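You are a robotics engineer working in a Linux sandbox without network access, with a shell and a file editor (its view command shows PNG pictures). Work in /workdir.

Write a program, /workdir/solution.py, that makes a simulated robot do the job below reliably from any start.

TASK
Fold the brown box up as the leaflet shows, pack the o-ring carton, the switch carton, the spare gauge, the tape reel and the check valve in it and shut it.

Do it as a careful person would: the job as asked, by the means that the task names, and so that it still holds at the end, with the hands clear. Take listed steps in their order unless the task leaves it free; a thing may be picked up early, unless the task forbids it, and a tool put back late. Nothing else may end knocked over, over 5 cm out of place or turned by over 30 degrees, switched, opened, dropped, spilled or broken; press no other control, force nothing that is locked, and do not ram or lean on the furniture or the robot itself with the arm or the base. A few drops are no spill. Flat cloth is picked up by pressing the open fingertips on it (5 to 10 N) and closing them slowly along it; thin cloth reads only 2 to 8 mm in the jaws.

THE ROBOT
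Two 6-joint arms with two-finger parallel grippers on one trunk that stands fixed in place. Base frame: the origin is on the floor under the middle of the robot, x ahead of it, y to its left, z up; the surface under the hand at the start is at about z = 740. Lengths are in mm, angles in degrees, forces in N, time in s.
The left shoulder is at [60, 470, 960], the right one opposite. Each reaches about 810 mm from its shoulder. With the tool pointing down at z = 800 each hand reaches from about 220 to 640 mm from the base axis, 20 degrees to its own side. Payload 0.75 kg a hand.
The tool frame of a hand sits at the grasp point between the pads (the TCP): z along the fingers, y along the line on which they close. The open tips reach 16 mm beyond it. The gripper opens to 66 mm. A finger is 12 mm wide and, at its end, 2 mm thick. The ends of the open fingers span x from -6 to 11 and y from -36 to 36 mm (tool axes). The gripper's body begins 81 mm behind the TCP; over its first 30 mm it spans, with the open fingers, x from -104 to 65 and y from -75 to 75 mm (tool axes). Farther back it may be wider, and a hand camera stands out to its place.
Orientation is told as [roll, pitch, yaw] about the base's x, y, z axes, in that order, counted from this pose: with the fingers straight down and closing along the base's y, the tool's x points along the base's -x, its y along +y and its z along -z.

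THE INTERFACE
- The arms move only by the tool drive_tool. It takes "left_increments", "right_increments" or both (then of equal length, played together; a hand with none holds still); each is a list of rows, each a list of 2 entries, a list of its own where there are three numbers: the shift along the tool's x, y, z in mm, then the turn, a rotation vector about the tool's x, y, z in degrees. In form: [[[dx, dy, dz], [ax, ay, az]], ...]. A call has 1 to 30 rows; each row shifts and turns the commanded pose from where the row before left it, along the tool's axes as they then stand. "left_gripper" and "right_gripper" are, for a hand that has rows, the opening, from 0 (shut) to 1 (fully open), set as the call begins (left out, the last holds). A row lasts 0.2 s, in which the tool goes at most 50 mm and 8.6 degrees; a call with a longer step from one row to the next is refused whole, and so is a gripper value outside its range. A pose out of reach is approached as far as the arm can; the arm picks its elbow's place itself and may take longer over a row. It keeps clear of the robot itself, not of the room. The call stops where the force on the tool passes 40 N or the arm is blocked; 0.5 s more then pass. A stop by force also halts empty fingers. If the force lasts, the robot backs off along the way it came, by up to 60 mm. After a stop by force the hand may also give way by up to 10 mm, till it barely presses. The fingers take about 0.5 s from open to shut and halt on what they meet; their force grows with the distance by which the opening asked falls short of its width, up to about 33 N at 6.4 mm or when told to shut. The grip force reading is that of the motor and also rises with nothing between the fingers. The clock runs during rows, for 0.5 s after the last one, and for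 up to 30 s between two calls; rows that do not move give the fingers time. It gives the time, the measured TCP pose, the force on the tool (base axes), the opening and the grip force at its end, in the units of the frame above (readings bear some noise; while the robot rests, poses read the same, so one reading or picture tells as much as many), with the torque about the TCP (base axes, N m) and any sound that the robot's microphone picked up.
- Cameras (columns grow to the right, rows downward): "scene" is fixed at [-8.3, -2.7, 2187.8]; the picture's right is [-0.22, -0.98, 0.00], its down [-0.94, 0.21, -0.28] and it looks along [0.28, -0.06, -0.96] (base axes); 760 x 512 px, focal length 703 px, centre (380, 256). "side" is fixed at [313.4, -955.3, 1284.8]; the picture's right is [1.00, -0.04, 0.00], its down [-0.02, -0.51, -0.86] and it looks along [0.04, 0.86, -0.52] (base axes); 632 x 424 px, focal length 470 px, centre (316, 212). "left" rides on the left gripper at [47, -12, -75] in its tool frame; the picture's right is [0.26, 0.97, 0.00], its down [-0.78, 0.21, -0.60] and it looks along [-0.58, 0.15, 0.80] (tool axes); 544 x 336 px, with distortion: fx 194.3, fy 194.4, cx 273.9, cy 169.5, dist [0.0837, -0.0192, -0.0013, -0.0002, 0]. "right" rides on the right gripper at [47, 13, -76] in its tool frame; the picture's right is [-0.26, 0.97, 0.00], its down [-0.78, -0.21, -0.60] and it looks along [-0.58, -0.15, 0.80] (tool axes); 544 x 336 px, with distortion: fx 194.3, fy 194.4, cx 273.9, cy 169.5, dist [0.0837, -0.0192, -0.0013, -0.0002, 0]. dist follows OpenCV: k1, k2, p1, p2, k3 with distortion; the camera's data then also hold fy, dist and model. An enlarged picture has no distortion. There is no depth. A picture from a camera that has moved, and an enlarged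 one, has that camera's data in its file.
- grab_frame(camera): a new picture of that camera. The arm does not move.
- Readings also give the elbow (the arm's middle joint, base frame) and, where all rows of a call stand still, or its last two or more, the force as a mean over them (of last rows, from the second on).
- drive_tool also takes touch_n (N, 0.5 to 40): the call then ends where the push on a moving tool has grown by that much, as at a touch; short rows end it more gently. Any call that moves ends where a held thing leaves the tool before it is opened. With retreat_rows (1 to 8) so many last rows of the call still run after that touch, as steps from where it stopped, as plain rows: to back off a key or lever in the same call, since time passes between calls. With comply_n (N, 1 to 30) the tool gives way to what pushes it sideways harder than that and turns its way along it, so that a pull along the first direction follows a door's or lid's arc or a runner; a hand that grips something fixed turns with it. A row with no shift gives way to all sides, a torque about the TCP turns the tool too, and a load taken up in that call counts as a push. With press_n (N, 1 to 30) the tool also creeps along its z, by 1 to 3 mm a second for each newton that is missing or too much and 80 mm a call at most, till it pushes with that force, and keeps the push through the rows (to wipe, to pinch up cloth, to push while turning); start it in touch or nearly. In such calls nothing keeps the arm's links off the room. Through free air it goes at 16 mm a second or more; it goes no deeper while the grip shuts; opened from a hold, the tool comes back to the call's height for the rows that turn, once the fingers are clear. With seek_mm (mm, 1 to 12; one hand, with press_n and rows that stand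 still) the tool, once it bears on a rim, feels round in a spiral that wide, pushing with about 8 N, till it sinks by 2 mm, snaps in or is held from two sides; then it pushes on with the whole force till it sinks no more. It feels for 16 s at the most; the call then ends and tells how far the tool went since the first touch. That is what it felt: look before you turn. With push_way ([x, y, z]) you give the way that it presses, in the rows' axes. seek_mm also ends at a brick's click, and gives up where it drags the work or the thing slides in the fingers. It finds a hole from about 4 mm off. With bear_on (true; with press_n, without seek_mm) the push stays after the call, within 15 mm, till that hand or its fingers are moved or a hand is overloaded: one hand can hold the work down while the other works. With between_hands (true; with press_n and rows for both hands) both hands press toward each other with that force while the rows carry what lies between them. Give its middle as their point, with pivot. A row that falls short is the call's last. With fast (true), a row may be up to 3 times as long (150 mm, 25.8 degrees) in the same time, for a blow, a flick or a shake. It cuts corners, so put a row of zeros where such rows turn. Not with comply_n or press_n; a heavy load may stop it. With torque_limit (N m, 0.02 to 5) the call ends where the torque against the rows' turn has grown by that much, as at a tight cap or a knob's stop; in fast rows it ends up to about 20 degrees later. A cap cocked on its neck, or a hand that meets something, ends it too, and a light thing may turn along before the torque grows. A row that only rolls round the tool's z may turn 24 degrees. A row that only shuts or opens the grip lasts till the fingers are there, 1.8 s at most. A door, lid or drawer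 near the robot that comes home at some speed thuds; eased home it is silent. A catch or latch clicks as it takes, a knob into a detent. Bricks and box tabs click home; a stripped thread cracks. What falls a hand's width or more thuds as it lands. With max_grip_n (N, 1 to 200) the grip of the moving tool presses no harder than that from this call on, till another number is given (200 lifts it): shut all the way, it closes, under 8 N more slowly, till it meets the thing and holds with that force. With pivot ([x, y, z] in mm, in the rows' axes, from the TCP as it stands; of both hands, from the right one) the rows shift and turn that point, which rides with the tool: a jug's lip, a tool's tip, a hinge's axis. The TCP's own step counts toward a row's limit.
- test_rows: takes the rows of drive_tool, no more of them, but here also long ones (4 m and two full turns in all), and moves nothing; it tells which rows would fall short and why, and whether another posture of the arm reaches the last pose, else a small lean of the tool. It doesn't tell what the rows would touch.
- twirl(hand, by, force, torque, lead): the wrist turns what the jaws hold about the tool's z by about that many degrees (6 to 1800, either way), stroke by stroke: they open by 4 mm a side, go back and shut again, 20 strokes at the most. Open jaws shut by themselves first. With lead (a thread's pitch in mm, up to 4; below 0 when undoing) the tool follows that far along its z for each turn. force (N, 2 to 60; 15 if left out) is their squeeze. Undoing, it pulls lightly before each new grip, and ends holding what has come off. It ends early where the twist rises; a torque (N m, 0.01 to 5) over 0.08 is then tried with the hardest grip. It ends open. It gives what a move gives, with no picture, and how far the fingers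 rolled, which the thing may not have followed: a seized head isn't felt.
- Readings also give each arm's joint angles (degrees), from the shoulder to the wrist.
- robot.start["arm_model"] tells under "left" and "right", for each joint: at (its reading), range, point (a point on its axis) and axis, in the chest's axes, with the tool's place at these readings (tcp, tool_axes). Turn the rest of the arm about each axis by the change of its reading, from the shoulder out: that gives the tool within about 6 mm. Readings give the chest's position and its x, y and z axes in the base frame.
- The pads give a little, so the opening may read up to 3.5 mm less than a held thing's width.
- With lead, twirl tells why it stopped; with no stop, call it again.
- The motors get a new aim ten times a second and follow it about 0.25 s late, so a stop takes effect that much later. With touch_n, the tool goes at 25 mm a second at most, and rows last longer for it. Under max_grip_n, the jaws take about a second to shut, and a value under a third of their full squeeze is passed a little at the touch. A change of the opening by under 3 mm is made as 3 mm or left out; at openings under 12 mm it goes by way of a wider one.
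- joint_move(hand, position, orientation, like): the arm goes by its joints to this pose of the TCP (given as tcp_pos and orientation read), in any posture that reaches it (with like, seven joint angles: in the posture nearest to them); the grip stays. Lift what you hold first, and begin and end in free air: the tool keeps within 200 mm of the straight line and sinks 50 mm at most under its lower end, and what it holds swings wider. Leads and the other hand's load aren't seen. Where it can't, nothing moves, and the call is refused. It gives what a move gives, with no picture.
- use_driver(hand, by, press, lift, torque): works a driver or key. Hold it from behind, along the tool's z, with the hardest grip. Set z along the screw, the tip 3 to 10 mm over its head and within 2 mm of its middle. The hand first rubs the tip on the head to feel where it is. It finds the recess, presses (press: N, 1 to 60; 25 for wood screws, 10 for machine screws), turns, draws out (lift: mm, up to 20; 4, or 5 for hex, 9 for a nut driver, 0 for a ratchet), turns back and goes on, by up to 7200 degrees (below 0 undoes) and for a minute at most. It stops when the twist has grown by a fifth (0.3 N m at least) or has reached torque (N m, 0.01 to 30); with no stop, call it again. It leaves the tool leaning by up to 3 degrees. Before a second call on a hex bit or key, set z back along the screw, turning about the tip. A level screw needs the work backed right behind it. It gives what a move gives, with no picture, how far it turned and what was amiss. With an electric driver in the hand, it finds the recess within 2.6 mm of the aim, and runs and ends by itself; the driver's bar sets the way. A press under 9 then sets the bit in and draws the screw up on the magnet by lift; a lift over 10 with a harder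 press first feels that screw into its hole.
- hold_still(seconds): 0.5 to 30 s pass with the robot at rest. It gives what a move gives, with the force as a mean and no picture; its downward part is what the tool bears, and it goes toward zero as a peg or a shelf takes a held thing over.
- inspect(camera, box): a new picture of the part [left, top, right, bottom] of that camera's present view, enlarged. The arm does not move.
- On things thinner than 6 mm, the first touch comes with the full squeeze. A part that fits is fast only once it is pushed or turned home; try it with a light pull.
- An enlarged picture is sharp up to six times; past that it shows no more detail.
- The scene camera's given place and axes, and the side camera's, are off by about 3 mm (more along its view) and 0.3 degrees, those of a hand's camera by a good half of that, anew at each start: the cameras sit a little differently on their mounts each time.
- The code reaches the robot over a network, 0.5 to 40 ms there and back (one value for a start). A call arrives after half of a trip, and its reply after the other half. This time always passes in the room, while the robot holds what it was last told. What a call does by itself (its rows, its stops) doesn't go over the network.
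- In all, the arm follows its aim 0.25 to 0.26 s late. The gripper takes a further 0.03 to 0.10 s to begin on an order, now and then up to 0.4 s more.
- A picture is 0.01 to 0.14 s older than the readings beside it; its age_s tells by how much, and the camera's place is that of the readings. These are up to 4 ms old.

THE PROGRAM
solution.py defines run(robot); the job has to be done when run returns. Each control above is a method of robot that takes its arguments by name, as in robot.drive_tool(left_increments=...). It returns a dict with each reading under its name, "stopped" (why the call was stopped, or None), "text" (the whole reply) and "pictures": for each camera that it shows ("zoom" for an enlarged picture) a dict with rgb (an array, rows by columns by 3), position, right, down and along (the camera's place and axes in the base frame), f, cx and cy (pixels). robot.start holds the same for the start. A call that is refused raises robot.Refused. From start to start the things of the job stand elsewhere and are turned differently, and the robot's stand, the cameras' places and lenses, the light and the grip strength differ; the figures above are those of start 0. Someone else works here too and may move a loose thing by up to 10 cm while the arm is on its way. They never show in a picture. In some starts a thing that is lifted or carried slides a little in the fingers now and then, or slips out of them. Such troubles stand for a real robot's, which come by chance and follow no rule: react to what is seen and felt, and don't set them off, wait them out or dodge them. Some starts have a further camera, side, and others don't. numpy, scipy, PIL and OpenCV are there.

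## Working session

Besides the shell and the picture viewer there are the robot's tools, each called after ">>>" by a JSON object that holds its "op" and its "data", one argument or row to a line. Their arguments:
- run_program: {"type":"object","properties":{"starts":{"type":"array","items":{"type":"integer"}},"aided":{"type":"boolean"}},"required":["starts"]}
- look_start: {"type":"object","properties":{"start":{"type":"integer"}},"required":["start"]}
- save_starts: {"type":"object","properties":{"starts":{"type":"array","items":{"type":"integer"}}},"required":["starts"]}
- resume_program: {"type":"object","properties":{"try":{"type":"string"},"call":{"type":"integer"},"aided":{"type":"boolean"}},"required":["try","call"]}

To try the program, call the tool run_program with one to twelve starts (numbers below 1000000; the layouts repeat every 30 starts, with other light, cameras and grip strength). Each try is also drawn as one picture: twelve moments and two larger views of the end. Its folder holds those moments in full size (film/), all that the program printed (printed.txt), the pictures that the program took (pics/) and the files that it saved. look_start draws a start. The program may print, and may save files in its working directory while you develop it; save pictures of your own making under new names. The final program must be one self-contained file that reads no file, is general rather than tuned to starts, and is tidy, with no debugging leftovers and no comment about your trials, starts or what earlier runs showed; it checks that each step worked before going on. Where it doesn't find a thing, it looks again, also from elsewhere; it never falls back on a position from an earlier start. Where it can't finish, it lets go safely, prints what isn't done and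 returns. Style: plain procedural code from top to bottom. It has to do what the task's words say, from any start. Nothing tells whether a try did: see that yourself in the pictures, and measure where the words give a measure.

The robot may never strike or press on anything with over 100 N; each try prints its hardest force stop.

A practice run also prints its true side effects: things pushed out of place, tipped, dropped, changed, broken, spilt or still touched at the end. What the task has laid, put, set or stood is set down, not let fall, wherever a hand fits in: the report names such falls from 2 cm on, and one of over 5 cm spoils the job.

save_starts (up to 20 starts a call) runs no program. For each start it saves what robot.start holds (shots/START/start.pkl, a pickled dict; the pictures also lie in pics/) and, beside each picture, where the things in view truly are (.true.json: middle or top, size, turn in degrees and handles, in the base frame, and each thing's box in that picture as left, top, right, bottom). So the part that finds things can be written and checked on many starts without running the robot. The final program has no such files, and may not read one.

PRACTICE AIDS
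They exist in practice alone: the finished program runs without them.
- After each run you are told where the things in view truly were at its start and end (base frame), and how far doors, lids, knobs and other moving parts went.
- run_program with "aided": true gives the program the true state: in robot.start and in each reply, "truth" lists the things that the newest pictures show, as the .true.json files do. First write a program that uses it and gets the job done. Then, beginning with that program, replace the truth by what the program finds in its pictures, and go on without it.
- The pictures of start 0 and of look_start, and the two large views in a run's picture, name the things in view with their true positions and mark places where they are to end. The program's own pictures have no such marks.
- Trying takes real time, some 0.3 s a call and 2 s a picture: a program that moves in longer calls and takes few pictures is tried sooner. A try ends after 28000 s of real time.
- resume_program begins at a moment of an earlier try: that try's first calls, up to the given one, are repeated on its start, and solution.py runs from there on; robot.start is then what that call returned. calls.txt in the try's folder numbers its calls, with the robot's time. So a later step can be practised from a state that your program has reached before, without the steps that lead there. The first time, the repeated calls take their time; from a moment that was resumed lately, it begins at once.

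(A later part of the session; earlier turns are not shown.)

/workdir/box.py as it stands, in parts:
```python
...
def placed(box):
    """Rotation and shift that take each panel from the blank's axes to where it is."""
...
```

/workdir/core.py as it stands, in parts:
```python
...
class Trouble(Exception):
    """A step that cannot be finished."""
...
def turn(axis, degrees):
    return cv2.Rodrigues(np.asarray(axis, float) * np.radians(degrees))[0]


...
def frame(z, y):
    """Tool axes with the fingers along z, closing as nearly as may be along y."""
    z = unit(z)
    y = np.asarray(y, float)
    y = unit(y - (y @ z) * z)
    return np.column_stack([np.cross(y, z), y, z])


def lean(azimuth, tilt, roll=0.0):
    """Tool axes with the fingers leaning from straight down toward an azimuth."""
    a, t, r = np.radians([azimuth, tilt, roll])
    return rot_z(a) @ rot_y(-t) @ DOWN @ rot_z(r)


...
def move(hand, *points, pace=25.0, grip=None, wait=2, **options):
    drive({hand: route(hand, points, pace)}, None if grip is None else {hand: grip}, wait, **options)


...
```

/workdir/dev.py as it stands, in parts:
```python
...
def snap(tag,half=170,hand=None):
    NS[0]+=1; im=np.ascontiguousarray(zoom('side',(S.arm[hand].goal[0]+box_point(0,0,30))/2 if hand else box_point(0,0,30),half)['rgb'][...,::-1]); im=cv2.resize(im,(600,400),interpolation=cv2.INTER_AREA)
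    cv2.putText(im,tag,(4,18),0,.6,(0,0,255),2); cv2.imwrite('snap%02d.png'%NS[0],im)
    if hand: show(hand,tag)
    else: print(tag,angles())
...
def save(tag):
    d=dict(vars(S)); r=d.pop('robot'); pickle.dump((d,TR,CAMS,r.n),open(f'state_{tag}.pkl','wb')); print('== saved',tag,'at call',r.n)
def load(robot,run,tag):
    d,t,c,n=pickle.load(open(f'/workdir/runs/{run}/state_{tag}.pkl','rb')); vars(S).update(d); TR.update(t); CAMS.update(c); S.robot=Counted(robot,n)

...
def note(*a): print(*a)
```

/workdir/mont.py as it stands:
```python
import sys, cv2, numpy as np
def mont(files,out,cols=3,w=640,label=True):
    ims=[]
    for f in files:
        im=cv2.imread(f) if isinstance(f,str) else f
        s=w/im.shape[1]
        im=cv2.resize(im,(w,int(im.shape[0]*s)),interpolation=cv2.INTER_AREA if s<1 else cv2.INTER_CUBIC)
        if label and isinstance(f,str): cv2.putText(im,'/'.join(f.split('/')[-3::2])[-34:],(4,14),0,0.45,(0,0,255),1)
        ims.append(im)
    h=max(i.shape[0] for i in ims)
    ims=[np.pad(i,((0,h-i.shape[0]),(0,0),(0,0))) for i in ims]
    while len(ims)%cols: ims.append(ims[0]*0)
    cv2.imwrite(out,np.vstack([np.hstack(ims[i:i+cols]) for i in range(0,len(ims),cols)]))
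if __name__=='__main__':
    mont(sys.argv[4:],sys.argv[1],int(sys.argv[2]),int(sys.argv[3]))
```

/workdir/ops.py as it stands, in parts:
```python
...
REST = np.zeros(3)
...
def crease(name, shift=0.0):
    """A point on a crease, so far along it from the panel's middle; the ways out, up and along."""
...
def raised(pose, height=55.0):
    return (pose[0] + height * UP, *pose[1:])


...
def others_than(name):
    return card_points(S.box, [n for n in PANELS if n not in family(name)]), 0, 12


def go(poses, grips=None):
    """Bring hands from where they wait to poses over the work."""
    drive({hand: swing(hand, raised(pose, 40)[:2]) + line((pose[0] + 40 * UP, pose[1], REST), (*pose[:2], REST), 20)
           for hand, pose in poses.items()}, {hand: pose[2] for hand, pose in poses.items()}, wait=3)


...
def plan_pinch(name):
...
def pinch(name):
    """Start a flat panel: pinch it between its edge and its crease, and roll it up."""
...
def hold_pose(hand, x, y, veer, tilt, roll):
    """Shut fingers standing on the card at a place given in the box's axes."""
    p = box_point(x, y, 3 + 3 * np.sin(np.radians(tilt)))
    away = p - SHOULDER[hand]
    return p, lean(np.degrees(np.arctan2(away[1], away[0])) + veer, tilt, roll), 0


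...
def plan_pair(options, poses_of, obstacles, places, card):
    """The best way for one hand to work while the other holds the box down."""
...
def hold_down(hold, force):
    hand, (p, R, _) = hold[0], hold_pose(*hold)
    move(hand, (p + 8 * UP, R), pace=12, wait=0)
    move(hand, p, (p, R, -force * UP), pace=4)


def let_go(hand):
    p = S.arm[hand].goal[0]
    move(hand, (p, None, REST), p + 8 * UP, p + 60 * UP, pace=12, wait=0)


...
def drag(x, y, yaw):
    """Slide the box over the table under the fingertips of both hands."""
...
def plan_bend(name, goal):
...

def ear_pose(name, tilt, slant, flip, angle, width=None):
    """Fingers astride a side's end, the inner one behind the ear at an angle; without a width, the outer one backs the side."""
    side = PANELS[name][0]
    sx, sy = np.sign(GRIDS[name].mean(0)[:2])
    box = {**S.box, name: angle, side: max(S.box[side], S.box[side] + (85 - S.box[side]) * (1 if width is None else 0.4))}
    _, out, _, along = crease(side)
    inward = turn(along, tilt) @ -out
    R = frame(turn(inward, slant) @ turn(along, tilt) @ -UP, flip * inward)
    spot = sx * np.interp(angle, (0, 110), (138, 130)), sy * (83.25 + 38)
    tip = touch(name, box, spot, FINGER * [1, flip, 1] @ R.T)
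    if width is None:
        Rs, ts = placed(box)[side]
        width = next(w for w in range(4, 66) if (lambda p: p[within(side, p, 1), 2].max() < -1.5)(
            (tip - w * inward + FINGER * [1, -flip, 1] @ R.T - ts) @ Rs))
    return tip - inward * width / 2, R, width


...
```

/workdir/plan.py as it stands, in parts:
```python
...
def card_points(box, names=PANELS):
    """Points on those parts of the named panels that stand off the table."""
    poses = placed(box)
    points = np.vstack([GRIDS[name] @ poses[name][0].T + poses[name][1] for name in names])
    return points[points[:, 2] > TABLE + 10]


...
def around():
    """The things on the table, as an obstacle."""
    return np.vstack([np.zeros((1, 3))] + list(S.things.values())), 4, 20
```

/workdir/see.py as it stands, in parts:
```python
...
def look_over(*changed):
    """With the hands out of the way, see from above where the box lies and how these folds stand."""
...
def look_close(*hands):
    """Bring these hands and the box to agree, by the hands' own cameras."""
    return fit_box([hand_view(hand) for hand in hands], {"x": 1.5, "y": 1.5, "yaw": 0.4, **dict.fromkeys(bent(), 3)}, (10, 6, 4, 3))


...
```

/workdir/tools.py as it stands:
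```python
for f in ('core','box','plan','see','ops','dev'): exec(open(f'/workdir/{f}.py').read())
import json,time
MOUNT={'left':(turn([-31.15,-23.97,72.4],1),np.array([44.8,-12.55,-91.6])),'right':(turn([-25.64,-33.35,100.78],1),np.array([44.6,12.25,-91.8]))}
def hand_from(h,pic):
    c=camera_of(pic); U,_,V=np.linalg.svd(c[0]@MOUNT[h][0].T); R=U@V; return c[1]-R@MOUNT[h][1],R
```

>>> {"op": "resume_program", "data": {
  "try": "035_start11",
  "call": 123,
  "aided": true
}}

```text
start 11: the program ran to its end; ended at 442 s after 71 calls; force stops 0; side effects: none; picture: runs/036_start11/film.png
truly, at the start (base frame, mm): brown box middle [451.0, 29.0, 741.0], turned 180.0 degrees; o-ring carton middle [356.0, 317.0, 750.0], turned 5.0 degrees; brown box inside top [451.0, 27.0, 743.0], turned 180.0 degrees; switch carton middle [476.0, -413.0, 750.0], turned 175.0 degrees; spare gauge middle [365.0, -374.0, 751.0], turned -156.0 degrees; tape reel middle [500.0, 465.0, 748.0], turned 98.0 degrees; check valve middle [576.0, -376.0, 750.0], turned -162.0 degrees; brown box right front ear middle [324.0, 142.0, 741.0], turned to -0.0 degrees (shut 90.0, open 0.0); brown box right side middle [323.0, 29.0, 741.0], turned to 0.0 degrees (shut 90.0, open 0.0); brown box front wall middle [452.0, 142.0, 741.0], turned to -0.0 degrees (shut 90.0, open 0.0); brown box right back ear middle [323.0, -83.0, 741.0], turned to 0.0 degrees (shut 90.0, open 0.0); brown box right lid wing middle [333.0, -195.0, 741.0], turned to 0.0 degrees (shut 90.0, open 0.0); brown box wall top middle [452.0, 172.0, 741.0], turned to -0.0 degrees (shut 90.0, open 0.0); brown box inner wall middle [452.0, 201.0, 741.0], turned to -0.0 degrees (shut 90.0, open 0.0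); brown box back wall middle [451.0, -85.0, 741.0], turned to -0.0 degrees (shut 90.0, open 0.0); brown box lid middle [450.0, -193.0, 741.0], turned to 0.0 degrees (shut 90.0, open 0.0)
truly, at the end (base frame, mm): brown box middle [432.0, 73.0, 742.0], turned -168.0 degrees; o-ring carton middle [356.0, 317.0, 750.0], turned 5.0 degrees; brown box inside top [433.0, 71.0, 743.0], turned -168.0 degrees; switch carton middle [476.0, -413.0, 750.0], turned 175.0 degrees; spare gauge middle [365.0, -374.0, 751.0], turned -156.0 degrees; tape reel middle [500.0, 465.0, 748.0], turned 98.0 degrees; check valve middle [576.0, -376.0, 750.0], turned -162.0 degrees; brown box inner wall middle [396.0, 242.0, 743.0], turned to 1.1 degrees (shut 90.0, open 0.0)
truly, parts that move: brown box right front ear turns from 90 (shut) to 0 (open) degrees: -0 at the start, -13.1 to 4.2 on the way, 1.8 at the end; brown box right side turns from 90 (shut) to 0 (open) degrees: 0 at the start, 0 to 141.2 on the way, 73.8 at the end; brown box front wall turns from 90 (shut) to 0 (open) degrees: -0 at the start, -3.6 to 0.7 on the way, 0.4 at the end; brown box right back ear turns from 90 (shut) to 0 (open) degrees: 0 at the start, -13 to 13.7 on the way, -0.1 at the end; brown box right lid wing turns from 90 (shut) to 0 (open) degrees: 0 at the start, 0 to 0.2 on the way, 0.2 at the end; brown box wall top turns from 90 (shut) to 0 (open) degrees: -0 at the start, -0 to 2.2 on the way, 0.4 at the end; brown box inner wall turns from 90 (shut) to 0 (open) degrees: -0 at the start, -0 to 1.3 on the way, 1.1 at the end; brown box back wall turns from 90 (shut) to 0 (open) degrees: -0 at the start, -5.4 to 1 on the way, -0 at the end
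ear front ear+ 1.08 left [8, 0, -1] ('right', -55, 45, 20, 35, 0)
look01 l 4 [-0.  -0.  -0.  -0.1 -0.1 -0. ] err [-3.   3.7  0.4] S+=71(74) S-=71(73)
swept l d [-9.1 -3.2 -0.2] rot [0.1 1.1 0.4] F [-7.4  9.6  4.7] w 58.1 0.0 | FE+=1 S+=121 BE+=-1 inner=1 S-=73
squeezed l d [-1.4 -0.6  1.2] rot [0.1 0.3 0.2] F [-3.3  3.9  3.1] w 29.4 0.0 | FE+=2 S+=120 BE+=-1 inner=1 S-=73
look02 s 323 [] err [-3.2  3.1  0.2] S+=72(74) S-=71(73) FE+=79(4)
look03 ss 418 [] err [-3.2  3.3  0.2] S+=72(74) S-=71(73) FE+=4(4)
ear front ear- 0.1 left [0, 8, -1] ('right', 55, 45, 0, 15, 90)
look04 l 81 [ 0.   0.   0.  -0.   0.2 -0. ] err [-3.1  3.3  0.2] S+=72(74) S-=71(73) FE+=4(4)
swept l d [16.7 17.7  4.2] rot [-0.1 -0.7  2. ] F [-3.  10.4  6.1] w 58.1 0.0 | FE+=4 S+=74 front=-4 BE+=-1 rim=2 inner=1 FE-=14 S-=110
squeezed l d [26.2 27.3  9.6] rot [ 0.4 -1.   3. ] F [-2.6 12.1 10.2] w 28.4 0.1 | FE+=4 S+=74 BE+=-1 inner=1 FE-=13 S-=98
look05 s 326 [] err [-2.7  3.   0. ] S+=71(74) S-=71(73) FE+=4(4) FE-=79(3)
look06 ss 442 [] err [-2.7  3.2  0. ] S+=71(74) S-=70(73) FE+=4(4) FE-=4(3)
ear back ear+ 0.29 right [0, 0, -1] ('left', -55, -45, -20, 15, -90)
look07 r 51 [ 0.   0.1  0.  -0.2  0.1  0. ] err [-2.8  2.9  0.1] S+=71(74) S-=70(73) FE+=4(4) FE-=4(3)
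swept r d [-3.1 -6.6 -1.7] rot [-0.8  1.2 -1.8] F [ -6.3 -15.7   6.3] w 57.0 0.2 | FE+=4 S+=116 BE+=14 rim=1 inner=1 back=-5 FE-=3 S-=73
squeezed r d [ 3.  -9.8  0.8] rot [-1.7  0.3 -1. ] F [ -6.8 -15.6   7.7] w 27.0 0.1 | FE+=4 S+=114 BE+=10 inner=1 back=-3 FE-=3 S-=73
look08 s 331 [] err [-3.3  2.8  0.1] S+=72(74) S-=71(73) FE+=3(4) FE-=3(3) BE+=79(-0)
look09 ss 448 [] err [-3.3  3.   0. ] S+=72(74) S-=71(73) FE+=2(4) FE-=3(3)
ear back ear- 52.64 right [16, -16, -1] ('left', 55, -45, 0, 15, -90)
look10 r 68 [0.  0.1 0.  0.1 0.  0.1] err [-3.   3.2  0.1] S+=72(74) S-=70(73) FE+=2(2) FE-=3(3)
swept r d [-3.3  9.  13.2] rot [ 1.3 -0.7  0.3] F [-8.  -8.2  8. ] w 58.3 0.2 | FE+=2 S+=74 inner=1 FE-=3 S-=92 BE-=95
squeezed r d [-5.5 13.3 19.1] rot [ 1.9 -1.1  0.6] F [-3.1 -1.2  9.1] w 31.3 0.2 | FE+=2 S+=74 inner=1 FE-=3 S-=93 BE-=134
look11 s 331 [] err [-2.8  3.4  0.7] S+=72(74) S-=71(73) FE+=2(2) FE-=3(3) BE-=79(55)
look12 ss 422 [] err [-2.7  3.5  0.7] S+=72(74) S-=70(73) FE+=1(2) FE-=4(3) BE-=55(55)
== saved ears at call 194
```

```bash
cd /workdir; python3 mont.py v/a.png 3 560 runs/036_start11/snap0{1,2,3,4,7,8}.png
```

```text
(no output)
```

View /workdir/v/a.png

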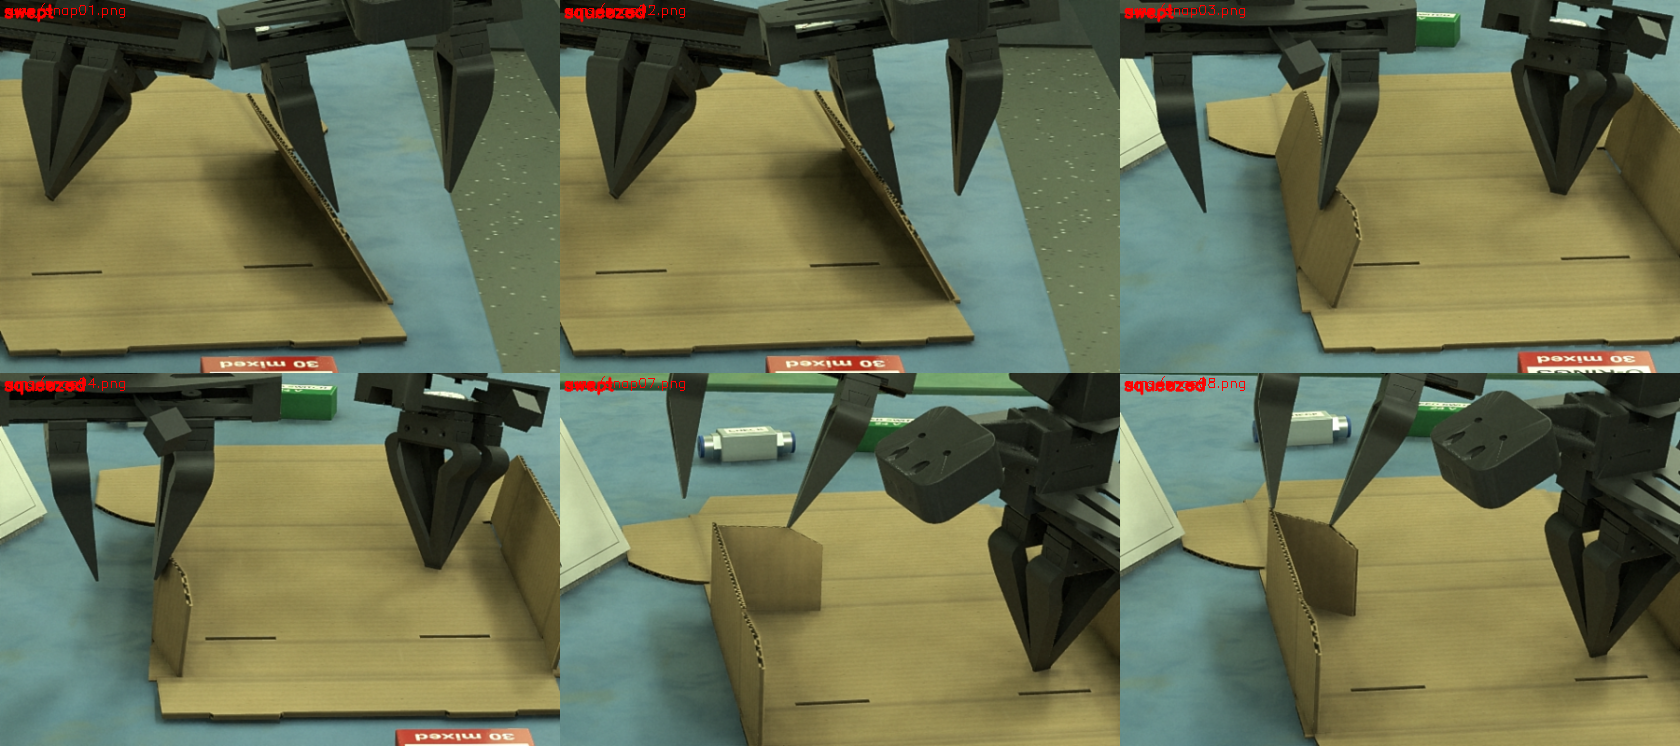

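```bash
cd /workdir; cp ops.py ops_sweep_old.py
python3 - <<'E'
s=open('ops.py').read()
i=s.index('def ear_pose')
s=s[:i]+'''def ear_pose(name, hand, veer, tilt, flip, angle, width):
    """Fingers astride an ear that stands at an angle, leaning along it away from their shoulder."""
    side = PANELS[name][0]
    sx, sy = np.sign(GRIDS[name].mean(0)[:2])
    R, t = placed({**S.box, name: angle, side: 88})[name]
    p = R @ [sx * 134, sy * (83.25 + 42), 0] + t
    away = p - SHOULDER[hand]
    z = lean(np.degrees(np.arctan2(away[1], away[0])) + veer, tilt)[:, 2]
    return p, frame(z - (z @ R[:, 2]) * R[:, 2], flip * R[:, 2]), width


def plan_ear(name, far):
    def poses(*way):
        path = [ear_pose(name, *way, angle, 11) for angle in np.linspace(S.box[name], far, 8)]
        return [raised(path[0]), raised(path[3])] + path
    options = [((tilt / 30) ** 2, hand, veer, tilt, flip) for hand in HANDS
               for veer, tilt in [(0, 0)] + [(v, t) for v in (-40, 0, 40) for t in (12, 24)] for flip in (1, -1)]
    card = np.vstack([card_points({**S.box, name: angle}) for angle in (0, 60, 120)])
    return plan_pair(options, poses, [around(), others_than(PANELS[name][0])], [(x, y) for x in (-55, 0, 55) for y in (-55, 0, 55)], card)


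def fold_ear(name, far):
    """With the box held down, take an ear between the fingers and turn it well past square so that it stays."""
    cost, way, hold = plan_ear(name, far)
    hand, side = way[0], PANELS[name][0]
    note("ear", name, round(cost, 2), way, hold)

    def at(angle, effort):
        return (*ear_pose(name, *way, angle, 0)[:2], effort * placed({**S.box, name: angle})[name][0][:, 2])
    lie = crease(side)[1] * 45 * np.cos(np.radians(S.box[side]))
    p, R, _ = at(S.box[name], 0)
    go({hand: (p + lie + 50 * UP, R, 30), hold[0]: raised(hold_pose(*hold), 70)})
    look_close(hand)
    hold_down(hold, 12)
    p, R, _ = at(S.box[name], 0)
    move(hand, (p + lie + 25 * UP, R), p + lie, pace=8, wait=0)
    move(hand, p, pace=3, grip=5.5, wait=4)
    snap("forked", 150, hand)
    move(hand, *[at(angle, min(1.0, angle / 60)) for angle in np.linspace(S.box[name], 90, 16)], pace=8)
    snap("square", 150, hand)
    move(hand, *[at(angle, 1.0) for angle in np.linspace(90, far, 10)], pace=8)
    snap("far", 150, hand)
    move(hand, *[at(angle, 0) for angle in np.linspace(far, 0.5 * far, 12)], pace=8, wait=0)
    p = S.arm[hand].goal[0]
    move(hand, p, p + 6 * UP, p + 60 * UP, pace=12, grip=16, wait=0)
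    let_go(hold[0])
    S.box[name] = 0.5 * far
'''
open('ops.py','w').write(s)
E
cat > t8.py <<'E'
exec(open('/workdir/tools.py').read())
d,t,c,n=pickle.load(open('runs/035_start11/state_sides.pkl','rb')); vars(S).update(d); TR.update(t)
S.things={}
for x,y,yaw in ((407,60,188),(400,68,180),(400,30,180),(370,20,180),(370,68,180),(400,0,180),(385,30,170)):
    S.box.update(x=x,y=y,yaw=yaw); t0=time.time()
    print(x,y,yaw,[(lambda r:(round(float(r[0]),1),r[1][0][0],*r[1][1:]))(plan_ear(n,142)) for n in ('front ear+','front ear-','back ear+','back ear-')],round(time.time()-t0))
E
python3 t8.py
```

```text
407 60 188 [(1.1, 'l', 40, 24, -1), (1.1, 'l', 0, 0, -1), (1.4, 'r', 0, 12, 1), (48.0, 'r', 0, 0, 1)] 8
400 68 180 [(1.2, 'l', 0, 12, -1), (1.1, 'l', 0, 0, -1), (1.1, 'r', 0, 24, 1), (44.9, 'r', 0, 0, 1)] 9
400 30 180 [(1.3, 'l', 0, 12, -1), (1.5, 'l', 0, 0, -1), (1.0, 'r', 0, 24, 1), (37.6, 'r', 0, 0, 1)] 6
370 20 180 [(1.0, 'l', 40, 24, -1), (1.2, 'l', 0, 0, -1), (1.0, 'r', -40, 24, 1), (2.2, 'r', 0, 0, 1)] 7
370 68 180 [(1.2, 'l', 40, 12, -1), (1.1, 'l', 0, 0, -1), (1.1, 'r', -40, 24, 1), (40.0, 'r', 0, 0, 1)] 9
400 0 180 [(1.1, 'l', 40, 24, -1), (12.9, 'l', 0, 0, -1), (1.1, 'r', -40, 24, 1), (12.9, 'r', 0, 0, 1)] 5
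385 30 170 [(1.2, 'l', 0, 12, -1), (1.6, 'l', 0, 0, -1), (1.6, 'r', -40, 12, -1), (2.3, 'r', 0, 0, 1)] 9
```

```bash
cd /workdir; sed -i 's/return \[raised(path\[0\]), raised(path\[3\])\] + path/return [raised(path[0])] + path/' ops.py; cat > solution.py <<'E'
for f in ('core','box','plan','see','ops','dev'): exec(open(f'/workdir/{f}.py').read())
def run(robot):
    load(robot,'035_start11','sides')
    for n in ('front ear+','front ear-'):
        fold_ear(n,142); look_over(n,PANELS[n][0])
    save('fears')
E
```

```text
(no output)
```

>>> {"op": "resume_program", "data": {
  "try": "035_start11",
  "call": 123,
  "aided": true
}}

```text
start 11: the program ran to its end; ended at 372 s after 40 calls; force stops 0; side effects: none; picture: runs/037_start11/film.png
truly, at the start (base frame, mm): brown box middle [451.0, 29.0, 741.0], turned 180.0 degrees; o-ring carton middle [356.0, 317.0, 750.0], turned 5.0 degrees; brown box inside top [451.0, 27.0, 743.0], turned 180.0 degrees; switch carton middle [476.0, -413.0, 750.0], turned 175.0 degrees; spare gauge middle [365.0, -374.0, 751.0], turned -156.0 degrees; tape reel middle [500.0, 465.0, 748.0], turned 98.0 degrees; check valve middle [576.0, -376.0, 750.0], turned -162.0 degrees; brown box right front ear middle [324.0, 142.0, 741.0], turned to -0.0 degrees (shut 90.0, open 0.0); brown box right side middle [323.0, 29.0, 741.0], turned to 0.0 degrees (shut 90.0, open 0.0); brown box front wall middle [452.0, 142.0, 741.0], turned to -0.0 degrees (shut 90.0, open 0.0); brown box right back ear middle [323.0, -83.0, 741.0], turned to 0.0 degrees (shut 90.0, open 0.0); brown box right lid wing middle [333.0, -195.0, 741.0], turned to 0.0 degrees (shut 90.0, open 0.0); brown box wall top middle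 [452.0, 172.0, 741.0], turned to -0.0 degrees (shut 90.0, open 0.0); brown box inner wall middle [452.0, 201.0, 741.0], turned to -0.0 degrees (shut 90.0, open 0.0); brown box back wall middle [451.0, -85.0, 741.0], turned to -0.0 degrees (shut 90.0, open 0.0); brown box lid middle [450.0, -193.0, 741.0], turned to 0.0 degrees (shut 90.0, open 0.0)
truly, at the end (base frame, mm): brown box middle [410.0, 57.0, 741.0], turned -172.0 degrees; o-ring carton middle [356.0, 317.0, 750.0], turned 5.0 degrees; brown box inside top [411.0, 55.0, 743.0], turned -172.0 degrees; switch carton middle [476.0, -413.0, 750.0], turned 175.0 degrees; spare gauge middle [365.0, -374.0, 751.0], turned -156.0 degrees; tape reel middle [500.0, 465.0, 748.0], turned 98.0 degrees; check valve middle [576.0, -376.0, 750.0], turned -162.0 degrees; brown box lid flap middle [455.0, -265.0, 742.0], turned to 0.0 degrees (shut 90.0, open 0.0); brown box inner wall middle [386.0, 228.0, 742.0], turned to -0.0 degrees (shut 90.0, open 0.0)
truly, parts that move: brown box right front ear turns from 90 (shut) to 0 (open) degrees: -0 at the start, -0.8 to 141 on the way, 72.8 at the end; brown box right side turns from 90 (shut) to 0 (open) degrees: 0 at the start, 0 to 84.4 on the way, 73.7 at the end; brown box front wall turns from 90 (shut) to 0 (open) degrees: -0 at the start, -0 to 0.1 on the way, 0.1 at the end; brown box right back ear turns from 90 (shut) to 0 (open) degrees: 0 at the start, -0.8 to 0 on the way, -0.8 at the end; brown box right lid wing turns from 90 (shut) to 0 (open) degrees: 0 at the start, 0 to 0 on the way, 0 at the end; brown box wall top turns from 90 (shut) to 0 (open) degrees: -0 at the start, -0 to -0 on the way, -0 at the end; brown box inner wall turns from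 90 (shut) to 0 (open) degrees: -0 at the start, -0 to -0 on the way, -0 at the end; brown box back wall turns from 90 (shut) to 0 (open) degrees: -0 at the start, -0 to 0.1 on the way, -0 at the end
ear front ear+ 0.92 ('left', 40, 12, -1) ('right', -55, 55, 40, 35, 0)
look01 l 18 [ 0.  -0.1 -0.  -0.2  0.1 -0. ] err [-2.6  3.5  0.4] S+=71(74) S-=71(73)
forked l d [ 0.1 -1.   0.7] rot [-0.   0.4  0.3] F [-2.4  1.7  1.3] w 5.4 0.1 | FE+=5 S+=82 S-=73
square l d [ 0.4 -2.6  1.4] rot [-0.4  0.1  0.4] F [-1.5  3.   1.3] w 5.4 0.2 | FE+=91 S+=84 S-=73
far l d [-4.6 -3.4  0.7] rot [-0.4  0.6  0.1] F [-1.4  3.   1.4] w 5.4 0.8 | FE+=141 S+=75 S-=73
look02 s 352 [] err [-2.8  2.9  0.4] S+=71(74) S-=70(73) FE+=70(73)
look03 ss 422 [] err [-2.8  3.1  0.4] S+=72(74) S-=69(73) FE+=69(73)
ear front ear- 0.29 ('left', 0, 0, -1) ('right', 55, 55, 0, 15, -90)
look04 l 93 [ 0.   0.2  0.   0.  -0.1  0.1] err [-3.2  3.6  0.5] S+=72(74) S-=71(73) FE+=69(73)
forked l d [ 0.1 -1.5 -0.3] rot [-0.1  0.1  0.6] F [ 3.8 -1.9 -1.4] w 10.8 0.4 | FE+=73 S+=74 FE-=6 S-=79
square l d [-0.3 -4.5  1.2] rot [-0.7  0.1  0.6] F [-3.1  3.7  1.1] w 5.4 0.4 | FE+=73 S+=74 FE-=93 S-=85
far l d [ 1.4 -1.4  0.9] rot [-0.2 -0.1  0.4] F [-4.3  3.4  0.5] w 5.7 1.6 | FE+=73 S+=74 FE-=137 S-=77
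look05 s 348 [] err [-2.8  2.9  0.4] S+=71(74) S-=71(73) FE+=70(73) FE-=69(71)
look06 ss 461 [] err [-2.8  3.1  0.4] S+=72(74) S-=70(73) FE+=70(73) FE-=72(71)
== saved fears at call 163
```

```bash
cd /workdir; python3 mont.py v/a.png 3 520 runs/037_start11/snap0{1,2,3,4,5,6}.png
cat > t8.py <<'E'
exec(open('/workdir/tools.py').read())
d,t,c,n=pickle.load(open('runs/037_start11/state_fears.pkl','rb')); vars(S).update(d); TR.update(t)
for x,y,yaw in ((407,60,188),(370,20,180),(400,20,180),(400,-20,180),(420,0,180)):
    S.box.update(x=x,y=y,yaw=yaw,inner=0); t0=time.time()
    print(x,y,yaw,plan_pinch('inner')); S.box['inner']=17
    print('   ',plan_bend('inner',{'front':90,'rim':40,'inner':40}),round(time.time()-t0))
E
python3 t8.py
```

```text
407 60 188 (np.float64(0.0062163634421302065), ('left', 0, 0, 1))
    (np.float64(11.748330321932743), ('left', 0, -7, 1), ('right', -60, 60, 40, 35, 0)) 2
370 20 180 (np.float64(0.003914563056700047), ('left', 0, 0, 1))
    (np.float64(2.97705703226262), ('left', 0, -7, 1), ('right', -60, 60, 40, 45, -90)) 2
400 20 180 (np.float64(0.0024379540418370013), ('left', 0, 0, 1))
    (np.float64(11.634162376110401), ('left', 0, 0, -1), ('right', 60, 60, 40, 45, 90)) 2
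400 -20 180 (np.float64(0.40384765990206545), ('left', -22, 0, -1))
    (np.float64(1.7208525616981967), ('left', 0, -14, 1), ('right', -60, 60, 40, 45, 0)) 3
420 0 180 (np.float64(0.20673118847133687), ('left', -22, 0, -1))
    (np.float64(1.670100295473529), ('left', 0, -14, 1), ('right', -60, 60, 40, 45, 0)) 2
```

View /workdir/v/a.png

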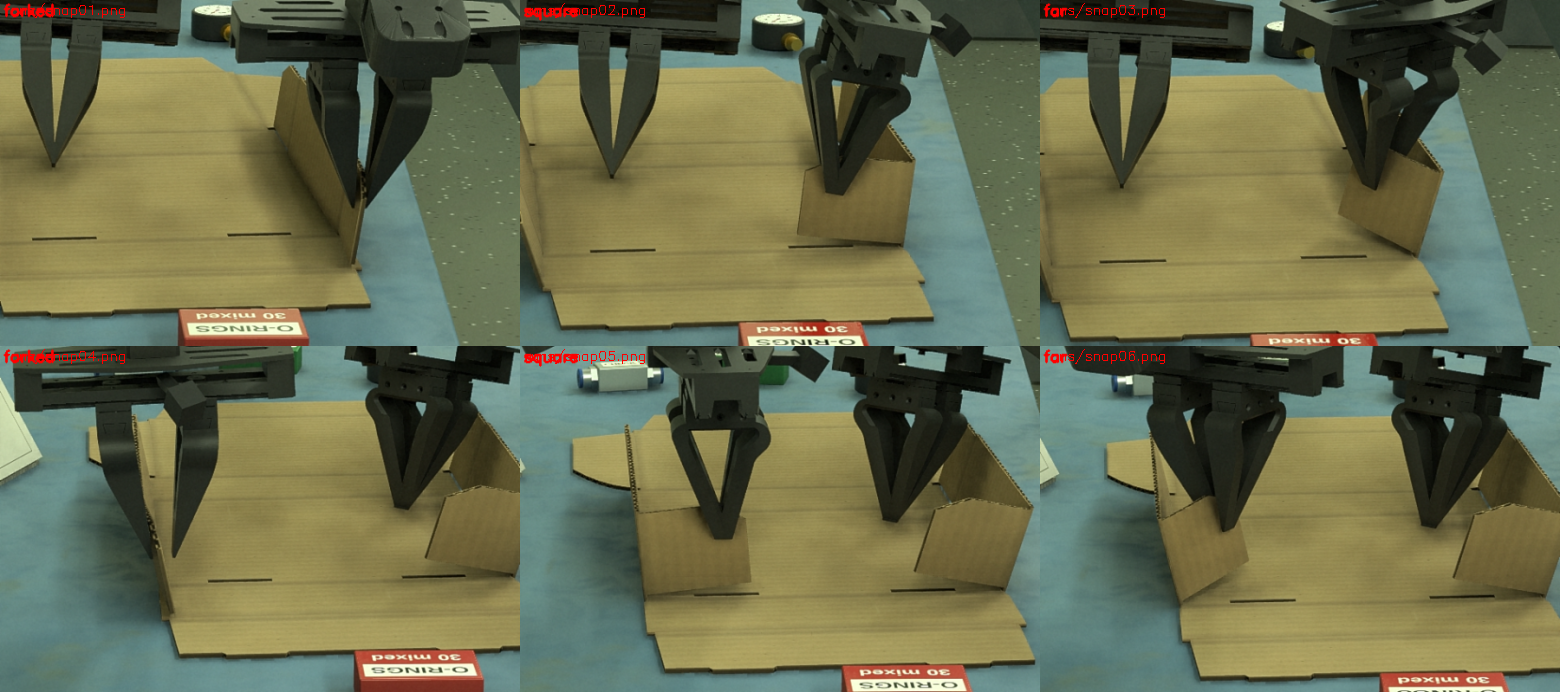

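```bash
cd /workdir; sed -i 's/move(hand, p, pace=3, grip=5.5, wait=4)/move(hand, p, pace=3, grip=5.5, wait=7)/' ops.py; cat >> ops.py <<'E'


# How the front wall rolls: its own angle, that of each of the two creases above it, and the hand's tilt.
ROLL = np.array([(0, 8, 40), (20, 12, 40), (55, 20, 40), (88, 30, 40), (90, 48, 40), (90, 66, 18), (90, 78, 0)], float)


def roll_state(k):
    front, upper, tilt = (np.interp(k, range(len(ROLL)), column) for column in ROLL.T)
    lead = max(0.0, 1 - k / 2) * S.box["inner"] / 2
    return {**S.box, "front": front, "rim": upper - lead, "inner": upper + lead}, tilt


def roll_pose(shift, slant, flip, k, width):
    """The inner finger on the inner wall's outer face, the outer one behind the front wall; also the way it pushes."""
    box, tilt = roll_state(k)
    R, t = placed(box)["inner"]
    _, out, _, along = crease("front")
    T, wall = turn(along, -tilt), -R[:, 1]
    back = turn(along, 22 - tilt) @ UP
    edge = R @ [shift, -197.5, -1.5] + t
    tip = edge - 15 * back + 2 * T @ out if np.cross(wall, back) @ along > 0 else edge - np.interp(k, (3, 4, 6), (15, 18, 13)) * wall
    tip -= back * min(0.0, tip[2] - TABLE - 3)
    return tip + T @ out * width / 2, T @ frame(turn(out, slant) @ -UP, flip * out), width, R[:, 2]


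def plan_roll():
    def poses(hand, *way):
        path = [roll_pose(*way, k, width)[:3] for k, width in ((0, 0), (1.5, 0), (3, 0), (3, 55), (4, 55), (5, 38), (6, 22))]
        return [raised(path[0])] + path
    card = np.vstack([card_points(roll_state(k)[0]) for k in (0, 3, 4)])
    options = [((slant / 12) ** 2 + (shift / 60) ** 2, hand, shift, slant, flip)
               for hand in HANDS for shift in (-20, 0, 20) for slant in (-12, -6, 0, 6, 12) for flip in (1, -1)]
    return plan_pair(options, poses, [around(), others_than("front")], [(x, y) for x in (-40, 0, 40) for y in (30, 60)], card)


def roll_front():
    """With the box held down, raise the front wall, roll the inner wall over the ears and squeeze its tabs home."""
    cost, (hand, *way), hold = plan_roll()
    note("roll", round(cost, 2), hand, way, hold)
    out = crease("front")[1]

    def at(k, width, effort=1.0):
        p, R, _, push = roll_pose(*way, k, width)
        return p, R, effort * (1.2 * push - 2.0 * max(0.0, 1 - k / 2) * out)
    p, R, _ = at(0, 0)
    go({hand: (p + 10 * out + 40 * UP, R, 0), hold[0]: raised(hold_pose(*hold), 70)})
    look_close(hand)
    hold_down(hold, 15)
    p, R, _ = at(0, 0)
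    move(hand, (p + 10 * out + 20 * UP, R), p + 10 * out, pace=8)
    move(hand, at(0, 0, 0), *[at(k, 0) for k in np.linspace(0, 1, 12)], pace=4)
    snap("1", 150, hand)
    move(hand, *[at(k, 0) for k in np.linspace(1, 3, 24)], pace=5)
    snap("3", 150, hand)
    for k, width in ((3.1, 14), (3.2, 28), (3.3, 42), (3.4, 55)):
        move(hand, at(k, width), pace=8, grip=width, wait=1)
    snap("open", 150, hand)
    move(hand, *[at(k, 55) for k in np.linspace(3.4, 4, 8)], pace=4)
    snap("4", 150, hand)
    for k, width in ((4.33, 50), (4.67, 44), (5, 38), (5.5, 31), (6, 24)):
        move(hand, at(k, width, 0.5), pace=4, grip=width, wait=1)
        if k in (5, 6):
            snap(str(k), 150, hand)
    p = at(6, 24)[0]
    p += out * ((crease("front")[0] - 3.4 * out - p) @ out)
    move(hand, (p - 3 * UP, None, REST), pace=3, grip=0, wait=7, max_grip_n=25)
    snap("shut", 150, hand)
    move(hand, p, p, p + 60 * UP, pace=10, grip=30, wait=0)
    let_go(hold[0])
    S.box.update({name: 90.0 for name in ("front", "rim", "inner", "side+", "side-", "front ear+", "front ear-")})
E
cat > t8.py <<'E'
exec(open('/workdir/tools.py').read())
d,t,c,n=pickle.load(open('runs/037_start11/state_fears.pkl','rb')); vars(S).update(d); TR.update(t)
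S.box['inner']=17
h,out,_,along=crease('front')
for k,w in ((0,0),(.5,0),(1,0),(2,0),(3,0),(3.4,55),(4,55),(4.33,50),(4.67,44),(5,38),(5.5,31),(6,24)):
    p,R,w,n=roll_pose(0,0,1,k,w); f=lambda v:np.array([(v-h)@out,(v-h)[2]])
    print(k,'inner',f(p-R[:,1]*w/2),'outer',f(p+R[:,1]*w/2),'z',R[:,2]@out,R[2,2])
print(plan_roll())
E
python3 t8.py
```

```text
0 inner [107.7   1.3] outer [107.7   1.3] z -0.6427876096865393 -0.766044443118978
0.5 inner [100.8  19.6] outer [100.8  19.6] z -0.6427876096865393 -0.766044443118978
1 inner [90.6 40.2] outer [90.6 40.2] z -0.6427876096865393 -0.766044443118978
2 inner [30.5 86.2] outer [30.5 86.2] z -0.6427876096865393 -0.766044443118978
3 inner [-31.2  79.4] outer [-31.2  79.4] z -0.6427876096865393 -0.766044443118978
3.4 inner [-36.  70.] outer [ 6.2 34.7] z -0.6427876096865393 -0.766044443118978
4 inner [-38.2  55.6] outer [ 3.9 20.2] z -0.6427876096865393 -0.766044443118978
4.33 inner [-38.3  48. ] outer [ 3.7 20.9] z -0.5408276741300871 -0.8411334180111026
4.67 inner [-36.8  40.2] outer [ 3.  21.4] z -0.42672659060589135 -0.9043806813891327
5 inner [-33.7  33. ] outer [ 2.4 21.2] z -0.3090169943749474 -0.9510565162951535
5.5 inner [-29.4  26.1] outer [ 1.2 21.2] z -0.15643446504023087 -0.9876883405951378
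6 inner [-23.6  20.1] outer [ 0.4 20.1] z 0.0 -1.0
(np.float64(2.2572325415959833), ('left', -20, 6, 1), ('right', 0, 60, 40, 45, 0))
```

```bash
cd /workdir; cat > solution.py <<'E'
for f in ('core','box','plan','see','ops','dev'): exec(open(f'/workdir/{f}.py').read())
def start(n):
    for _ in range(3):
        pinch(n); look_over(n)
        if S.box[n]>9: return
    raise Trouble('no start')
def run(robot):
    load(robot,'037_start11','fears')
    drag(370,20,180); look_over()
    for n in ('back ear+','back ear-'):
        fold_ear(n,145); look_over(n,PANELS[n][0])
    save('ears')
    drag(410,20,180); look_over()
    start('inner'); save('inner')
    roll_front(); look_over(); snap('end')
    save('front')
E
```

```text
(no output)
```

>>> {"op": "resume_program", "data": {
  "try": "037_start11",
  "call": 163,
  "aided": true
}}

```text
start 11: the program ran to its end; ended at 627 s after 107 calls; force stops 0; side effects: none; picture: runs/038_start11/film.png
truly, at the start (base frame, mm): brown box middle [451.0, 29.0, 741.0], turned 180.0 degrees; o-ring carton middle [356.0, 317.0, 750.0], turned 5.0 degrees; brown box inside top [451.0, 27.0, 743.0], turned 180.0 degrees; switch carton middle [476.0, -413.0, 750.0], turned 175.0 degrees; spare gauge middle [365.0, -374.0, 751.0], turned -156.0 degrees; tape reel middle [500.0, 465.0, 748.0], turned 98.0 degrees; check valve middle [576.0, -376.0, 750.0], turned -162.0 degrees; brown box right front ear middle [324.0, 142.0, 741.0], turned to -0.0 degrees (shut 90.0, open 0.0); brown box right side middle [323.0, 29.0, 741.0], turned to 0.0 degrees (shut 90.0, open 0.0); brown box front wall middle [452.0, 142.0, 741.0], turned to -0.0 degrees (shut 90.0, open 0.0); brown box right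 back ear middle [323.0, -83.0, 741.0], turned to 0.0 degrees (shut 90.0, open 0.0); brown box right lid wing middle [333.0, -195.0, 741.0], turned to 0.0 degrees (shut 90.0, open 0.0); brown box wall top middle [452.0, 172.0, 741.0], turned to -0.0 degrees (shut 90.0, open 0.0); brown box inner wall middle [452.0, 201.0, 741.0], turned to -0.0 degrees (shut 90.0, open 0.0); brown box back wall middle [451.0, -85.0, 741.0], turned to -0.0 degrees (shut 90.0, open 0.0); brown box lid middle [450.0, -193.0, 741.0], turned to 0.0 degrees (shut 90.0, open 0.0)
truly, at the end (base frame, mm): brown box middle [421.0, -3.0, 741.0], turned -180.0 degrees; o-ring carton middle [356.0, 317.0, 750.0], turned 5.0 degrees; brown box inside top [421.0, -4.0, 743.0], turned -180.0 degrees; switch carton middle [476.0, -413.0, 750.0], turned 175.0 degrees; spare gauge middle [365.0, -374.0, 751.0], turned -156.0 degrees; tape reel middle [500.0, 465.0, 748.0], turned 98.0 degrees; check valve middle [576.0, -376.0, 750.0], turned -162.0 degrees; brown box lid flap middle [421.0, -327.0, 742.0], turned to 0.0 degrees (shut 90.0, open 0.0)
truly, parts that move: brown box right front ear turns from 90 (shut) to 0 (open) degrees: -0 at the start, -0.8 to 141 on the way, 84.3 at the end; brown box right side turns from 90 (shut) to 0 (open) degrees: 0 at the start, 0 to 84.4 on the way, 69.3 at the end; brown box front wall turns from 90 (shut) to 0 (open) degrees: -0 at the start, -0.2 to 99.3 on the way, 77.1 at the end; brown box right back ear turns from 90 (shut) to 0 (open) degrees: 0 at the start, -0.8 to 144 on the way, 73.8 at the end; brown box right lid wing turns from 90 (shut) to 0 (open) degrees: 0 at the start, 0 to 0.2 on the way, 0.2 at the end; brown box wall top turns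 from 90 (shut) to 0 (open) degrees: -0 at the start, -0 to 21.8 on the way, 12.9 at the end; brown box inner wall turns from 90 (shut) to 0 (open) degrees: -0 at the start, -0 to 56.1 on the way, 39.8 at the end; brown box back wall turns from 90 (shut) to 0 (open) degrees: -0 at the start, -0 to 0.2 on the way, -0 at the end
 15, -90), 'right': ('right', 0, 190, 0, 15, 0)}
look09 s 307 [] err [-2.9  2.9  0.7] S+=22(74) S-=69(71) FE+=70(65) FE-=71(71) BE+=72(74) BE-=70(76)
look10 s 301 [] err [-2.9  2.9  0.7] S+=22(74) S-=69(71) FE+=70(65) FE-=71(71) BE+=72(74) BE-=70(76)
pinch inner 0.02 left [0, 0, -1]
look11 l 59 [ 0.  0. -0. -0.  0. -0.] err [-2.8  3.   0.7] S+=22(74) S-=69(71) FE+=70(65) FE-=71(71) BE+=72(74) BE-=70(76)
shut 0.0 0.1 l d [-0.1  0.3 -0.2] rot [ 0.2  0.2 -0.2] F [-1.6  2.  17.6] w 57.2 9.9 | FE+=65 S+=74 BE+=74 FE-=71 S-=71 BE-=76
rolled l d [-0.2  0.3 -0.4] rot [-2.5  1.1  2.3] F [-2.8  7.1 17.9] w 52.9 9.8 | FE+=65 S+=74 BE+=74 rim=13 inner=33 FE-=71 S-=71 BE-=75
look12 s 302 [] err [-2.5  3.4  0. ] S+=22(74) S-=69(71) FE+=70(65) FE-=71(71) BE+=72(74) BE-=70(75) inner=13(10)
look13 ss 404 [] err [-2.5  3.3  0. ] S+=22(74) S-=70(71) FE+=70(65) FE-=71(71) BE+=72(74) BE-=70(75) inner=11(10)
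== saved inner at call 237
roll 1.53 left [-20, 6, 1] ('right', 0, 60, 40, 45, 0)
look14 l 67 [-0.   0.   0.   0.1  0.1  0. ] err [-2.7  3.3  0.1] S+=22(74) S-=71(71) FE+=70(65) FE-=71(71) BE+=72(74) BE-=70(75) inner=11(10)
1 l d [4.2 1.5 0.8] rot [-0.6  0.7  1. ] F [-0.7  4.8 -1.4] w 0.0 0.1 | FE+=65 S+=74 front=9 BE+=74 rim=12 inner=27 FE-=71 S-=71 BE-=75
3 l d [0.9 0.4 1.9] rot [-0.   0.1 -0.2] F [-3.2  3.8  4.4] w 0.3 0.4 | FE+=107 S+=68 front=96 BE+=74 rim=14 inner=27 FE-=107 S-=71 BE-=75
open l d [ 2.4 -3.   7.9] rot [-0.5 -0.5 -0.1] F [ 1.4 -1.3  8. ] w 55.9 2.6 | FE+=111 S+=68 front=97 BE+=74 rim=17 inner=34 FE-=111 S-=68 BE-=75
4 l d [ 3.1 -6.1 12.7] rot [-1.3 -0.9 -0.7] F [-5.   1.5 12.7] w 56.4 3.2 | FE+=119 S+=68 front=98 BE+=74 rim=18 inner=46 FE-=119 S-=70 BE-=75
5 l d [  3.5 -11.5  28.7] rot [-2.2 -1.4 -0.8] F [-9.9  8.6 26.4] w 41.3 9.7 | FE+=127 S+=68 front=99 BE+=74 rim=21 inner=53 FE-=126 S-=72 BE-=75
6 l d [  3.7 -22.   40.1] rot [-3.8 -2.8 -0.9] F [-5.9  1.4 26.6] w 27.0 7.6 | FE+=130 S+=68 front=99 BE+=74 rim=21 inner=55 FE-=129 S-=73 BE-=75
shut l d [  4.1 -26.4  42.8] rot [-4.5 -3.3 -1.4] F [ 1.6 -6.7 22.3] w 0.0 6.6 | FE+=130 S+=68 front=98 BE+=74 rim=22 inner=56 FE-=130 S-=73 BE-=75
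look15 s 178 [] err [-2.3  4.1  0.4] S+=90(69) S-=90(73) FE+=90(84) FE-=90(84) BE+=72(74) BE-=70(75) front=90(77) rim=90(13) inner=90(40)
look16 s 174 [] err [-2.2  4.1  0.4] S+=90(69) S-=90(73) FE+=90(84) FE-=90(84) BE+=72(74) BE-=70(75) front=90(77) rim=90(13) inner=90(40)
end FE+=84 S+=69 front=77 BE+=74 rim=13 inner=40 FE-=84 S-=73 BE-=75
== saved front at call 270
```

```bash
cd /workdir; head -22 runs/038_start11/printed.txt; python3 mont.py v/a.png 3 560 runs/038_start11/snap{07,08,09,10,12,14}.png
```

```text
drag {'x': 370, 'y': 20, 'yaw': np.float64(180.0)} {'left': ('left', 0, -30, 0, 15, 0), 'right': ('right', 0, 190, 0, 15, 0)}
look01 s 286 [] err [-2.7  2.5  0.1] S+=70(73) S-=71(73) FE+=70(72) FE-=72(71)
look02 s 279 [] err [-2.7  2.5  0.1] S+=70(73) S-=71(73) FE+=70(72) FE-=72(71)
ear back ear+ 1.55 ('right', 0, 12, 1) ('left', 0, -55, -40, 45, 0)
look03 r 39 [ 0.   0.1  0.   0.1 -0.  -0.2] err [-2.6  2.4  0. ] S+=71(73) S-=71(73) FE+=70(72) FE-=72(71)
forked r d [-1.1 -1.3 -0.9] rot [-0.2  0.1  0. ] F [-2.1 -1.9  0.5] w 4.9 1.1 | FE+=72 S+=81 BE+=4 FE-=71 S-=73
square r d [-2.7  3.4  0.3] rot [ 0.7  0.2 -0.3] F [-1.2 -2.5  1.4] w 4.9 0.0 | FE+=72 S+=81 BE+=93 FE-=71 S-=73
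far r d [-7.   2.6 -1.3] rot [0.1 0.6 0.1] F [ 2.2  3.  -1.7] w 5.4 2.3 | FE+=72 S+=74 BE+=144 FE-=71 S-=73
look04 s 307 [] err [-2.9  2.9  0.1] S+=71(74) S-=71(73) FE+=70(72) FE-=72(71) BE+=73(74)
look05 ss 355 [] err [-3.   3.1  0. ] S+=22(74) S-=71(73) FE+=70(72) FE-=72(71) BE+=72(74)
ear back ear- 11.4 ('right', 40, 12, 1) ('left', 55, -55, -20, 15, -90)
look06 r 45 [-0.   0.   0.  -0.1  0.   0.3] err [-3.1  3.3  0.2] S+=22(74) S-=72(73) FE+=70(72) FE-=72(71) BE+=72(74)
forked r d [0.8 0.2 2.5] rot [ 0.3 -0.3 -0. ] F [ 5.6  4.6 -1.3] w 5.4 0.9 | FE+=66 S+=74 BE+=74 FE-=71 S-=81 BE-=6
square r d [-2.8  2.1  2. ] rot [ 0.5  0.2 -0.1] F [-3.  -5.7  0.6] w 5.4 0.1 | FE+=66 S+=74 BE+=74 FE-=71 S-=85 BE-=91
far r d [-1.3  0.3 -0.1] rot [ 0.1 -0.3 -0.3] F [-5.8 -4.8  0.3] w 5.9 0.8 | FE+=66 S+=74 BE+=74 FE-=71 S-=74 BE-=141
look07 s 269 [] err [-2.6  2.8  0.3] S+=22(74) S-=69(71) FE+=70(66) FE-=72(71) BE+=72(74) BE-=72(76)
look08 ss 349 [] err [-2.5  3.   0.3] S+=22(74) S-=68(71) FE+=70(66) FE-=71(71) BE+=72(74) BE-=70(76)
== saved ears at call 212
drag {'x': 410, 'y': 20, 'yaw': np.float64(180.0)} {'left': ('left', 0, -30, 0, 15, -90), 'right': ('right', 0, 190, 0, 15, 0)}
look09 s 307 [] err [-2.9  2.9  0.7] S+=22(74) S-=69(71) FE+=70(65) FE-=71(71) BE+=72(74) BE-=70(76)
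look10 s 301 [] err [-2.9  2.9  0.7] S+=22(74) S-=69(71) FE+=70(65) FE-=71(71) BE+=72(74) BE-=70(76)
pinch inner 0.02 left [0, 0, -1]
```

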